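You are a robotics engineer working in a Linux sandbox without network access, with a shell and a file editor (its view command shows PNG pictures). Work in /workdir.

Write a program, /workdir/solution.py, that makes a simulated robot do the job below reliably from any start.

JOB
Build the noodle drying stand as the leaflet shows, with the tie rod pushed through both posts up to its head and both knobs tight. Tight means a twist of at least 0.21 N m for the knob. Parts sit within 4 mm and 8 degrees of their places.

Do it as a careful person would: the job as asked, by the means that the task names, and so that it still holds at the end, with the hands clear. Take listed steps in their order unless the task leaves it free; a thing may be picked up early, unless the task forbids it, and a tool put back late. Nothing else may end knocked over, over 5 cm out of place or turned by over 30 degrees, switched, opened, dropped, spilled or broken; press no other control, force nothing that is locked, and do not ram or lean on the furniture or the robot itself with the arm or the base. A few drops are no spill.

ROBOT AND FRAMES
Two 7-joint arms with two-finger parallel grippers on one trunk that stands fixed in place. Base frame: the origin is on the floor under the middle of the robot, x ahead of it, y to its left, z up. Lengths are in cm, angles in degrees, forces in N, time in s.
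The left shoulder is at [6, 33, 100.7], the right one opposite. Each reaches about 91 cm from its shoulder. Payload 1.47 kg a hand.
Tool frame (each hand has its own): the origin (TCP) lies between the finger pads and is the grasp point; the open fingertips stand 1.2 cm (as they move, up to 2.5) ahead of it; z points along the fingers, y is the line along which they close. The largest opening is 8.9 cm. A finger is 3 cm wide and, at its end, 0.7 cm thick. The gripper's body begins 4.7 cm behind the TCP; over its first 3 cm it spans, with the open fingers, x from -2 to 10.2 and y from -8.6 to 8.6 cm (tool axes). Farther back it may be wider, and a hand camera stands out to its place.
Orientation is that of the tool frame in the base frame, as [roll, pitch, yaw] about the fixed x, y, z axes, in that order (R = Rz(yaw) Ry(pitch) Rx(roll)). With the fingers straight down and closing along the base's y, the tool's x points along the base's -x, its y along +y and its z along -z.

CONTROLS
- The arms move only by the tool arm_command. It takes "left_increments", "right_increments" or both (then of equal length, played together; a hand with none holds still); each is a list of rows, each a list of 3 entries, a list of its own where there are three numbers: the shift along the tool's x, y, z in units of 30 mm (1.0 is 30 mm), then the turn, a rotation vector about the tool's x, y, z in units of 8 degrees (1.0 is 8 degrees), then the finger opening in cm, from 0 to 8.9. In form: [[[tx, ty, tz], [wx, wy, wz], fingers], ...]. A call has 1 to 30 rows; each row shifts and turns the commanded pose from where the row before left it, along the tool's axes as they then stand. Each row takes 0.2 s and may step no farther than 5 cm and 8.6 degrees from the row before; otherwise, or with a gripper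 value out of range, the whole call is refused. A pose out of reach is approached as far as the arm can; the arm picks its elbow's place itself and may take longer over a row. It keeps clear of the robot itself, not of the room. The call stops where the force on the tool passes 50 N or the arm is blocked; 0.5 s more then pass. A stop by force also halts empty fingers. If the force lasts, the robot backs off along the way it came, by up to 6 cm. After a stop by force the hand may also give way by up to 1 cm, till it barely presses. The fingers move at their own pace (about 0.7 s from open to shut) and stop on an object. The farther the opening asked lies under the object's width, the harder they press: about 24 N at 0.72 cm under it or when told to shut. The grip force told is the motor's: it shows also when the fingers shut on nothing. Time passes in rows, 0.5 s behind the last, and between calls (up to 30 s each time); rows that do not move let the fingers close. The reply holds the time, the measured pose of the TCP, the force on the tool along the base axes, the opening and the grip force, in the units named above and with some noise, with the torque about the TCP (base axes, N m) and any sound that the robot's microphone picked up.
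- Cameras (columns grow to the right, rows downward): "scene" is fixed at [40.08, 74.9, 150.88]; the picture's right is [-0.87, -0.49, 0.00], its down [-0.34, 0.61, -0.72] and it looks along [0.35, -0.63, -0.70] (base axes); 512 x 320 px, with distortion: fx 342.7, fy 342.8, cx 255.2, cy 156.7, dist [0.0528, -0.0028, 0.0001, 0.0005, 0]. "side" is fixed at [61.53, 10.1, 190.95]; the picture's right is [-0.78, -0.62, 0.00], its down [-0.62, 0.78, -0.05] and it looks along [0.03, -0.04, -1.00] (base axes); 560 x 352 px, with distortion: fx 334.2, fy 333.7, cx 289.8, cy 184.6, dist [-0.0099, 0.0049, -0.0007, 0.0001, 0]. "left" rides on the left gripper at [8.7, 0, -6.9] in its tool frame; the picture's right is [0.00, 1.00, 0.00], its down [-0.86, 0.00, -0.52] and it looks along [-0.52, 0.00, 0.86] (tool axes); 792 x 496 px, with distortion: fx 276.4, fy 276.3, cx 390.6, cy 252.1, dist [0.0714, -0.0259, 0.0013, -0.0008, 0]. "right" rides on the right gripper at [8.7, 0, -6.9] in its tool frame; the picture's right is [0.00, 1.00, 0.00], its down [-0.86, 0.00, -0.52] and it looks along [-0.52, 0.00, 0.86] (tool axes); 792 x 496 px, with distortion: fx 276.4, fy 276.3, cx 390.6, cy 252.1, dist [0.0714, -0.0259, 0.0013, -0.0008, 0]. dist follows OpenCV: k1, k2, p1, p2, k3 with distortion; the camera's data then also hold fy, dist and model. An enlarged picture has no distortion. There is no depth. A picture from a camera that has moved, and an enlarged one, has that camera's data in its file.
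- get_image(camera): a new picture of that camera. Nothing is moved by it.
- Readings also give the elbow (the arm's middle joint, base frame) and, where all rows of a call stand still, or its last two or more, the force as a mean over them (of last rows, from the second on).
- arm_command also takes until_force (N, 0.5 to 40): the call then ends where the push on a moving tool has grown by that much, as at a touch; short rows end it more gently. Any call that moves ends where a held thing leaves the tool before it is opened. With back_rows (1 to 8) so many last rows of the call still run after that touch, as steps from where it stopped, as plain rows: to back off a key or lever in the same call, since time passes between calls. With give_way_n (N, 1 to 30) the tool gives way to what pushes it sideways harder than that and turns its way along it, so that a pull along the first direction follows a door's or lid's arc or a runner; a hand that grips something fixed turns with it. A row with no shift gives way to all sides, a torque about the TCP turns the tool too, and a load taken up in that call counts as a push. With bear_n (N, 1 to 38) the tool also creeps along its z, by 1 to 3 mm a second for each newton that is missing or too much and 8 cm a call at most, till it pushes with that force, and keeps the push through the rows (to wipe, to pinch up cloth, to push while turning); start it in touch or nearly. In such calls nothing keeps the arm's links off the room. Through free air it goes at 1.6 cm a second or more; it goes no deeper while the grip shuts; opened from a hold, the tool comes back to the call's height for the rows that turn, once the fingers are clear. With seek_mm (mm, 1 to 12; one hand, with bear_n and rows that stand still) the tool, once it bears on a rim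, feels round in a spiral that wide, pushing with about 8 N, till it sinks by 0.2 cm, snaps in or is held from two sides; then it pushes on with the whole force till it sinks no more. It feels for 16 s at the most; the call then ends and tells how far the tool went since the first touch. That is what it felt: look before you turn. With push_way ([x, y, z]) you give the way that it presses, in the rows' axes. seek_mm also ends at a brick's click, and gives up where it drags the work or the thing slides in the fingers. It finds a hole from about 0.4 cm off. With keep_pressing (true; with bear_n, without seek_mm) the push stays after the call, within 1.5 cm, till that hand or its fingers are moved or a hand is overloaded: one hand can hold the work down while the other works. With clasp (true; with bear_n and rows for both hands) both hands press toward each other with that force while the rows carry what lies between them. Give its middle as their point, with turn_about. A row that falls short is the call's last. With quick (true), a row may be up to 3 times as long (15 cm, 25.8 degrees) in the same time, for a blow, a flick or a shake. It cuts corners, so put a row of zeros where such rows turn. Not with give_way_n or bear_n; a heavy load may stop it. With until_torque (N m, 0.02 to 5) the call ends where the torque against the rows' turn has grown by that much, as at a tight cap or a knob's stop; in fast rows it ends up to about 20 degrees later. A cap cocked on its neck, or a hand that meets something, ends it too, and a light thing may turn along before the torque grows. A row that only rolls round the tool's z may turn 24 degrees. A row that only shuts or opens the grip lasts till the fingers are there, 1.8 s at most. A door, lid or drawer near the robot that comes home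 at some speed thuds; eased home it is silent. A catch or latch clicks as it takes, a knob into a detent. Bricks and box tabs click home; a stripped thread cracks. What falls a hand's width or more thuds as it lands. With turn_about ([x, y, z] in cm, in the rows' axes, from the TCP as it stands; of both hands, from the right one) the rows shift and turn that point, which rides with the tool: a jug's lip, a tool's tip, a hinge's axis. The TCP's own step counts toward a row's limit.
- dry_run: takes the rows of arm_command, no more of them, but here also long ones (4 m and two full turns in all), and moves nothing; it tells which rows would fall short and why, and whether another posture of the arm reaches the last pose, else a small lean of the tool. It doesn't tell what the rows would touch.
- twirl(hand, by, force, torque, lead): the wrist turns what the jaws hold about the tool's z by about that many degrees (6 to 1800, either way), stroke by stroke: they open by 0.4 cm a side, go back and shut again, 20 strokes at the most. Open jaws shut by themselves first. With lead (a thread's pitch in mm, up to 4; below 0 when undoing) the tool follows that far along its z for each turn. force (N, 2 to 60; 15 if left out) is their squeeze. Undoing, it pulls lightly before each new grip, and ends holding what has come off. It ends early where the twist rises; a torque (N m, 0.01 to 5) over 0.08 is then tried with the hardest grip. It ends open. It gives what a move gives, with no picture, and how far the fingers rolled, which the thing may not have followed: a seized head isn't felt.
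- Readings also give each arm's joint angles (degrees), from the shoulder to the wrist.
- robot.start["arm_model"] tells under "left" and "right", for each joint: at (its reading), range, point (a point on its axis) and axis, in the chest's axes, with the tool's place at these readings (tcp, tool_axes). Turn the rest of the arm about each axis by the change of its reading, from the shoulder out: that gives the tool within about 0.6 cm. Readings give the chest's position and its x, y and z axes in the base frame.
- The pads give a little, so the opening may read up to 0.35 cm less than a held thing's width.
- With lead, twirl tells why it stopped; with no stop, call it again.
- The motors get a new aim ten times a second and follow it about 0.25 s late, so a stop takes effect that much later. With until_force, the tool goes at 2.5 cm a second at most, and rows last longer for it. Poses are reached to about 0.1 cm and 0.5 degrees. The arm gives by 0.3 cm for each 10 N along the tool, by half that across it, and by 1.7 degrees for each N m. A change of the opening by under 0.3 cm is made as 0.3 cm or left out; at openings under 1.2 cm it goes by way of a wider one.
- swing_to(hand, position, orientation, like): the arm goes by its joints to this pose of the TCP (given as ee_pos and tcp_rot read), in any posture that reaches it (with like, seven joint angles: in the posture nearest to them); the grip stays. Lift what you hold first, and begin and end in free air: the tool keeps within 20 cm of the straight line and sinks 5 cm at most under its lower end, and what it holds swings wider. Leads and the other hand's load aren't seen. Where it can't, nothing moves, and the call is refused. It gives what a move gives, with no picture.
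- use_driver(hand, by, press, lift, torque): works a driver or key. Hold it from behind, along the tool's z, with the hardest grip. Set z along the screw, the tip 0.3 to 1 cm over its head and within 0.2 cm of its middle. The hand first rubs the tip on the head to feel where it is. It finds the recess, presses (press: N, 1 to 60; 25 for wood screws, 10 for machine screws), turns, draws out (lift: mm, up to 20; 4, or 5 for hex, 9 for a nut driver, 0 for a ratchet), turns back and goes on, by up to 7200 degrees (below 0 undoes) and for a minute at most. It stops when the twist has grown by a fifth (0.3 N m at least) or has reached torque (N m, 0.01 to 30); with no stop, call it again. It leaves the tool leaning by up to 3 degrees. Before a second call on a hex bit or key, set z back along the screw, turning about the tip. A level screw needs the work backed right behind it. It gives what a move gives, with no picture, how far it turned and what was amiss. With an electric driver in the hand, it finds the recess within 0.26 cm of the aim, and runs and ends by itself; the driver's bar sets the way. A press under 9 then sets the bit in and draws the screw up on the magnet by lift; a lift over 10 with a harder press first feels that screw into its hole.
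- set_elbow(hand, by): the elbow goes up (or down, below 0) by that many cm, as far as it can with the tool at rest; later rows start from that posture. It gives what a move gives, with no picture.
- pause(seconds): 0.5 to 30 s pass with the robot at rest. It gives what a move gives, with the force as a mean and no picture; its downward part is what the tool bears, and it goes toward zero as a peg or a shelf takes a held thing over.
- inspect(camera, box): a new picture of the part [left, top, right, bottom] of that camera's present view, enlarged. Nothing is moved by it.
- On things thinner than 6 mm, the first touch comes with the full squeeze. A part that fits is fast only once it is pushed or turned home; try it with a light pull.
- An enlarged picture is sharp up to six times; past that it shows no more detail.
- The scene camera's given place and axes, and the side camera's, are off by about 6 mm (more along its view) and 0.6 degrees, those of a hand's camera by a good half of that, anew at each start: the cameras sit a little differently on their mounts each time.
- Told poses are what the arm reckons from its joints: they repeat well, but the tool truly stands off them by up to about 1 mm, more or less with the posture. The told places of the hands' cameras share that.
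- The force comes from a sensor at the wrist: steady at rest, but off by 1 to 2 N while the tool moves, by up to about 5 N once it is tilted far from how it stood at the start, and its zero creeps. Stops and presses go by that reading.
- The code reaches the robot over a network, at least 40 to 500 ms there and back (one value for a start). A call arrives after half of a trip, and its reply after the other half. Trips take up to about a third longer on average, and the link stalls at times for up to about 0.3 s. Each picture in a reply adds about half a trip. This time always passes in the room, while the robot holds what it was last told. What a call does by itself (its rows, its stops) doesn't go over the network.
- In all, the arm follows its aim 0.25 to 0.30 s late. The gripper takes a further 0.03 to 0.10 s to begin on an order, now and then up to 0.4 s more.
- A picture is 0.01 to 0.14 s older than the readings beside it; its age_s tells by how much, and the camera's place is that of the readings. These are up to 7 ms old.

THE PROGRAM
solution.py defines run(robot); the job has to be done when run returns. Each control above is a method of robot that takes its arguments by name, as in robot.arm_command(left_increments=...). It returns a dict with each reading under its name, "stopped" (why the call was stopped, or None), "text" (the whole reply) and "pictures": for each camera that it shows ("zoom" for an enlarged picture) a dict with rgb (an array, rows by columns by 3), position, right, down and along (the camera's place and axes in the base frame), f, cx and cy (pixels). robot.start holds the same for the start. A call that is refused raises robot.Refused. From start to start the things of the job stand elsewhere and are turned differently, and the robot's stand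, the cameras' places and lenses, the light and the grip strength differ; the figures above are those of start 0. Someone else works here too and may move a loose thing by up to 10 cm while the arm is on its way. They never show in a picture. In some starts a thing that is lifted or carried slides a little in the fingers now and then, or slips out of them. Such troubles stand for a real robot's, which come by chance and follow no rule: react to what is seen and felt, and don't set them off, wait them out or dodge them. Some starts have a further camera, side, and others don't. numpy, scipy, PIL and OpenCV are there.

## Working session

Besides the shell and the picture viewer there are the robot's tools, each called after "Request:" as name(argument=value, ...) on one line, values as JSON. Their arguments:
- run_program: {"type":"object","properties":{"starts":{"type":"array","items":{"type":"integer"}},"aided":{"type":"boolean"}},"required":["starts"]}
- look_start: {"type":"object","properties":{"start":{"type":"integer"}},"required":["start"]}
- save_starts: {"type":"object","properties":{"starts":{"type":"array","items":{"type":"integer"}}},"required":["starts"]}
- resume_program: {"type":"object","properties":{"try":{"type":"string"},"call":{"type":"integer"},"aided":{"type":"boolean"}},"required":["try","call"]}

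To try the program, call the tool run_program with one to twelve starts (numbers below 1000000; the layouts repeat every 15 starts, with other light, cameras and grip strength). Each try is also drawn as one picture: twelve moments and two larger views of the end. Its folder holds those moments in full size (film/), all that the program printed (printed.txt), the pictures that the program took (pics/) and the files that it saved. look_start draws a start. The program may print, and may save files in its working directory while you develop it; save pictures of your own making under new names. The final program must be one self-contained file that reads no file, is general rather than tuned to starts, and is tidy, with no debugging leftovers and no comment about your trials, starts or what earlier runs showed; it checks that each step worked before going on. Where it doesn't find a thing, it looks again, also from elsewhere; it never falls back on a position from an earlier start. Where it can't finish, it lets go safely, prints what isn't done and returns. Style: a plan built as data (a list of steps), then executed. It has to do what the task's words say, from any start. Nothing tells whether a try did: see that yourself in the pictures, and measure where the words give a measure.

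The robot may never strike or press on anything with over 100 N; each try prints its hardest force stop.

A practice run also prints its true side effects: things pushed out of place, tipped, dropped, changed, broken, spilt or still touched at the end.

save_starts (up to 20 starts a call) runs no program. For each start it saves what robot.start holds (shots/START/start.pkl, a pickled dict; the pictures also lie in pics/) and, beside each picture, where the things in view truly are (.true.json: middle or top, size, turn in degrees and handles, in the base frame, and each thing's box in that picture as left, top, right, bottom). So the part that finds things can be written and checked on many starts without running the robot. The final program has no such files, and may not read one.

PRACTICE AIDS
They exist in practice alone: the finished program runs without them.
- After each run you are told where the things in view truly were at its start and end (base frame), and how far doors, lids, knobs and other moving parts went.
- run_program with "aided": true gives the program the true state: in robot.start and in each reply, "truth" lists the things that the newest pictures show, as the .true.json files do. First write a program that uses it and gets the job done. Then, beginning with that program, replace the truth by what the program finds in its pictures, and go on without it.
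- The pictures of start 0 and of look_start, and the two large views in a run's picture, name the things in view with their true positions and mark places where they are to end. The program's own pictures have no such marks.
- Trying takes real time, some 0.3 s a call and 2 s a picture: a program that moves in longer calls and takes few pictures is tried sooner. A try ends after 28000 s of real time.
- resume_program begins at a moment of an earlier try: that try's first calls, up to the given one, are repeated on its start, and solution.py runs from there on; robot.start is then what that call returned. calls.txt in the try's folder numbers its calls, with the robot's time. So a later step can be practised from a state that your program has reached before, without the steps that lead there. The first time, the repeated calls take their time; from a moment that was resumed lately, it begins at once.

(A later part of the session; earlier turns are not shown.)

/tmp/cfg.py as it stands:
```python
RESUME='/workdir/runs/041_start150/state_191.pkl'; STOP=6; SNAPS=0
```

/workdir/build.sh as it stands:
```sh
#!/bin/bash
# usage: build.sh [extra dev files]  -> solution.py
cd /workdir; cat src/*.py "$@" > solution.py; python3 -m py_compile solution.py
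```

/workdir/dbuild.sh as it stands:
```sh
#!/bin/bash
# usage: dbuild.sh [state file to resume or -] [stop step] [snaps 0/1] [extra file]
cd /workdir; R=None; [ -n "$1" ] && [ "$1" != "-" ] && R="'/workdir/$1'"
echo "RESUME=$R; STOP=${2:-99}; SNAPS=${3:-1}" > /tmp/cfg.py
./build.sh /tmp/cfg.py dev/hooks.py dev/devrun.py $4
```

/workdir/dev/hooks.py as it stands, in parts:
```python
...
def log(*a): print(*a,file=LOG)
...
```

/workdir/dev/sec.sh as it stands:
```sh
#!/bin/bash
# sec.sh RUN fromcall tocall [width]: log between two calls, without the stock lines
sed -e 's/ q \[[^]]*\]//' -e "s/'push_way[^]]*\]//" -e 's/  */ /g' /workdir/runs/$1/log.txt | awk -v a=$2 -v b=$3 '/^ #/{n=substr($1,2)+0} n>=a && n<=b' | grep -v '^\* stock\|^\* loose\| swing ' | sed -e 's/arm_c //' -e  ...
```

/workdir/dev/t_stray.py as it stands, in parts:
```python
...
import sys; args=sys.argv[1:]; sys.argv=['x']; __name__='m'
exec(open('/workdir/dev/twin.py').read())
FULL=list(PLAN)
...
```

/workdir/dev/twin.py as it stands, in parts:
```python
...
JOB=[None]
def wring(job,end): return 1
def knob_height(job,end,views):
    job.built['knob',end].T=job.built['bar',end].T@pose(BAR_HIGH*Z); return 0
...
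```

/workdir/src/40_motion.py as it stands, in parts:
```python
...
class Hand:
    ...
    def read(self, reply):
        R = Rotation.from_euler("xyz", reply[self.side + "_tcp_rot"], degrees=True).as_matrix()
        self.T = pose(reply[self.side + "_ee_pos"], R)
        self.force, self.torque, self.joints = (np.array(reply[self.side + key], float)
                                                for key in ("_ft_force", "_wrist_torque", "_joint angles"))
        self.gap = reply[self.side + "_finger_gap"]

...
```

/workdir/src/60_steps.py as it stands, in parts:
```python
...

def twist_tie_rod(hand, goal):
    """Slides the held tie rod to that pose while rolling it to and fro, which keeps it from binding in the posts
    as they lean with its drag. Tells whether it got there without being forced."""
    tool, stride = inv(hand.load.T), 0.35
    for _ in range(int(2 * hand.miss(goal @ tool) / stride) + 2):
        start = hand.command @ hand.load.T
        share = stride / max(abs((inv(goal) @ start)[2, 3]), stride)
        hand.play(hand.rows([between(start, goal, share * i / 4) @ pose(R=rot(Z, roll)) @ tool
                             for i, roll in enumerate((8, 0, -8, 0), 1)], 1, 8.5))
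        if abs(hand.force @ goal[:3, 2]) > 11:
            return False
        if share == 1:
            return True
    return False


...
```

Request:
resume_program(try="041_start150", call=191, aided=true)

```text
start 150: the program ran to its end; ended at 997 s after 292 calls; force stops 0; side effects: none; picture: runs/046_start150/film.png
truly, at the start (base frame, cm): base board middle [70.9, 2.5, 75.7], turned -87.0 degrees; post middle [67.5, -19.5, 75.1], turned -87.0 degrees; notched bar middle [79.6, -29.6, 75.0], turned -86.0 degrees; post middle [70.1, -24.3, 75.1], turned -91.0 degrees; notched bar middle [74.7, -34.6, 75.0], turned -89.0 degrees; tie rod middle [71.9, -44.0, 75.8], turned -99.0 degrees; drying rod middle [73.2, 44.5, 75.8], turned -97.0 degrees; drying rod middle [72.6, 40.4, 75.8], turned -97.0 degrees; drying rod middle [72.1, 36.3, 75.8], turned -97.0 degrees; drying rod middle [71.5, 32.0, 75.8], turned -97.0 degrees; drying rod middle [71.0, 27.9, 75.8], turned -97.0 degrees; drying rod middle [70.4, 23.7, 75.8], turned -97.0 degrees; flour pan middle [86.5, 4.2, 75.1], turned -89.0 degrees; knob middle [59.0, 15.1, 75.1], turned -80.0 degrees; knob middle [56.8, -1.3, 75.1], turned -95.0 degrees
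truly, at the end (base frame, cm): base board middle [70.9, 2.5, 75.7], turned -87.0 degrees; post middle [70.2, 15.5, 86.1], turned -87.0 degrees; notched bar middle [70.1, 15.5, 94.9], turned -87.0 degrees; post middle [71.6, -10.5, 86.1], turned -89.0 degrees; notched bar middle [71.6, -10.5, 94.9], turned -89.0 degrees; tie rod middle [70.9, 1.9, 84.3], turned 3.0 degrees; drying rod middle [73.2, 44.5, 75.8], turned -97.0 degrees; drying rod middle [72.6, 40.4, 75.8], turned -97.0 degrees; drying rod middle [72.1, 36.3, 75.8], turned -97.0 degrees; drying rod middle [71.5, 32.0, 75.8], turned -97.0 degrees; drying rod middle [71.0, 27.9, 75.8], turned -97.0 degrees; drying rod middle [70.4, 23.7, 75.8], turned -97.0 degrees; flour pan middle [71.0, 2.5, 78.0], turned -87.0 degrees; knob middle [70.2, 15.5, 97.0], turned -33.0 degrees; knob middle [71.6, -10.5, 97.0], turned -63.0 degrees
end at call 483 t 996 cpu 23
```

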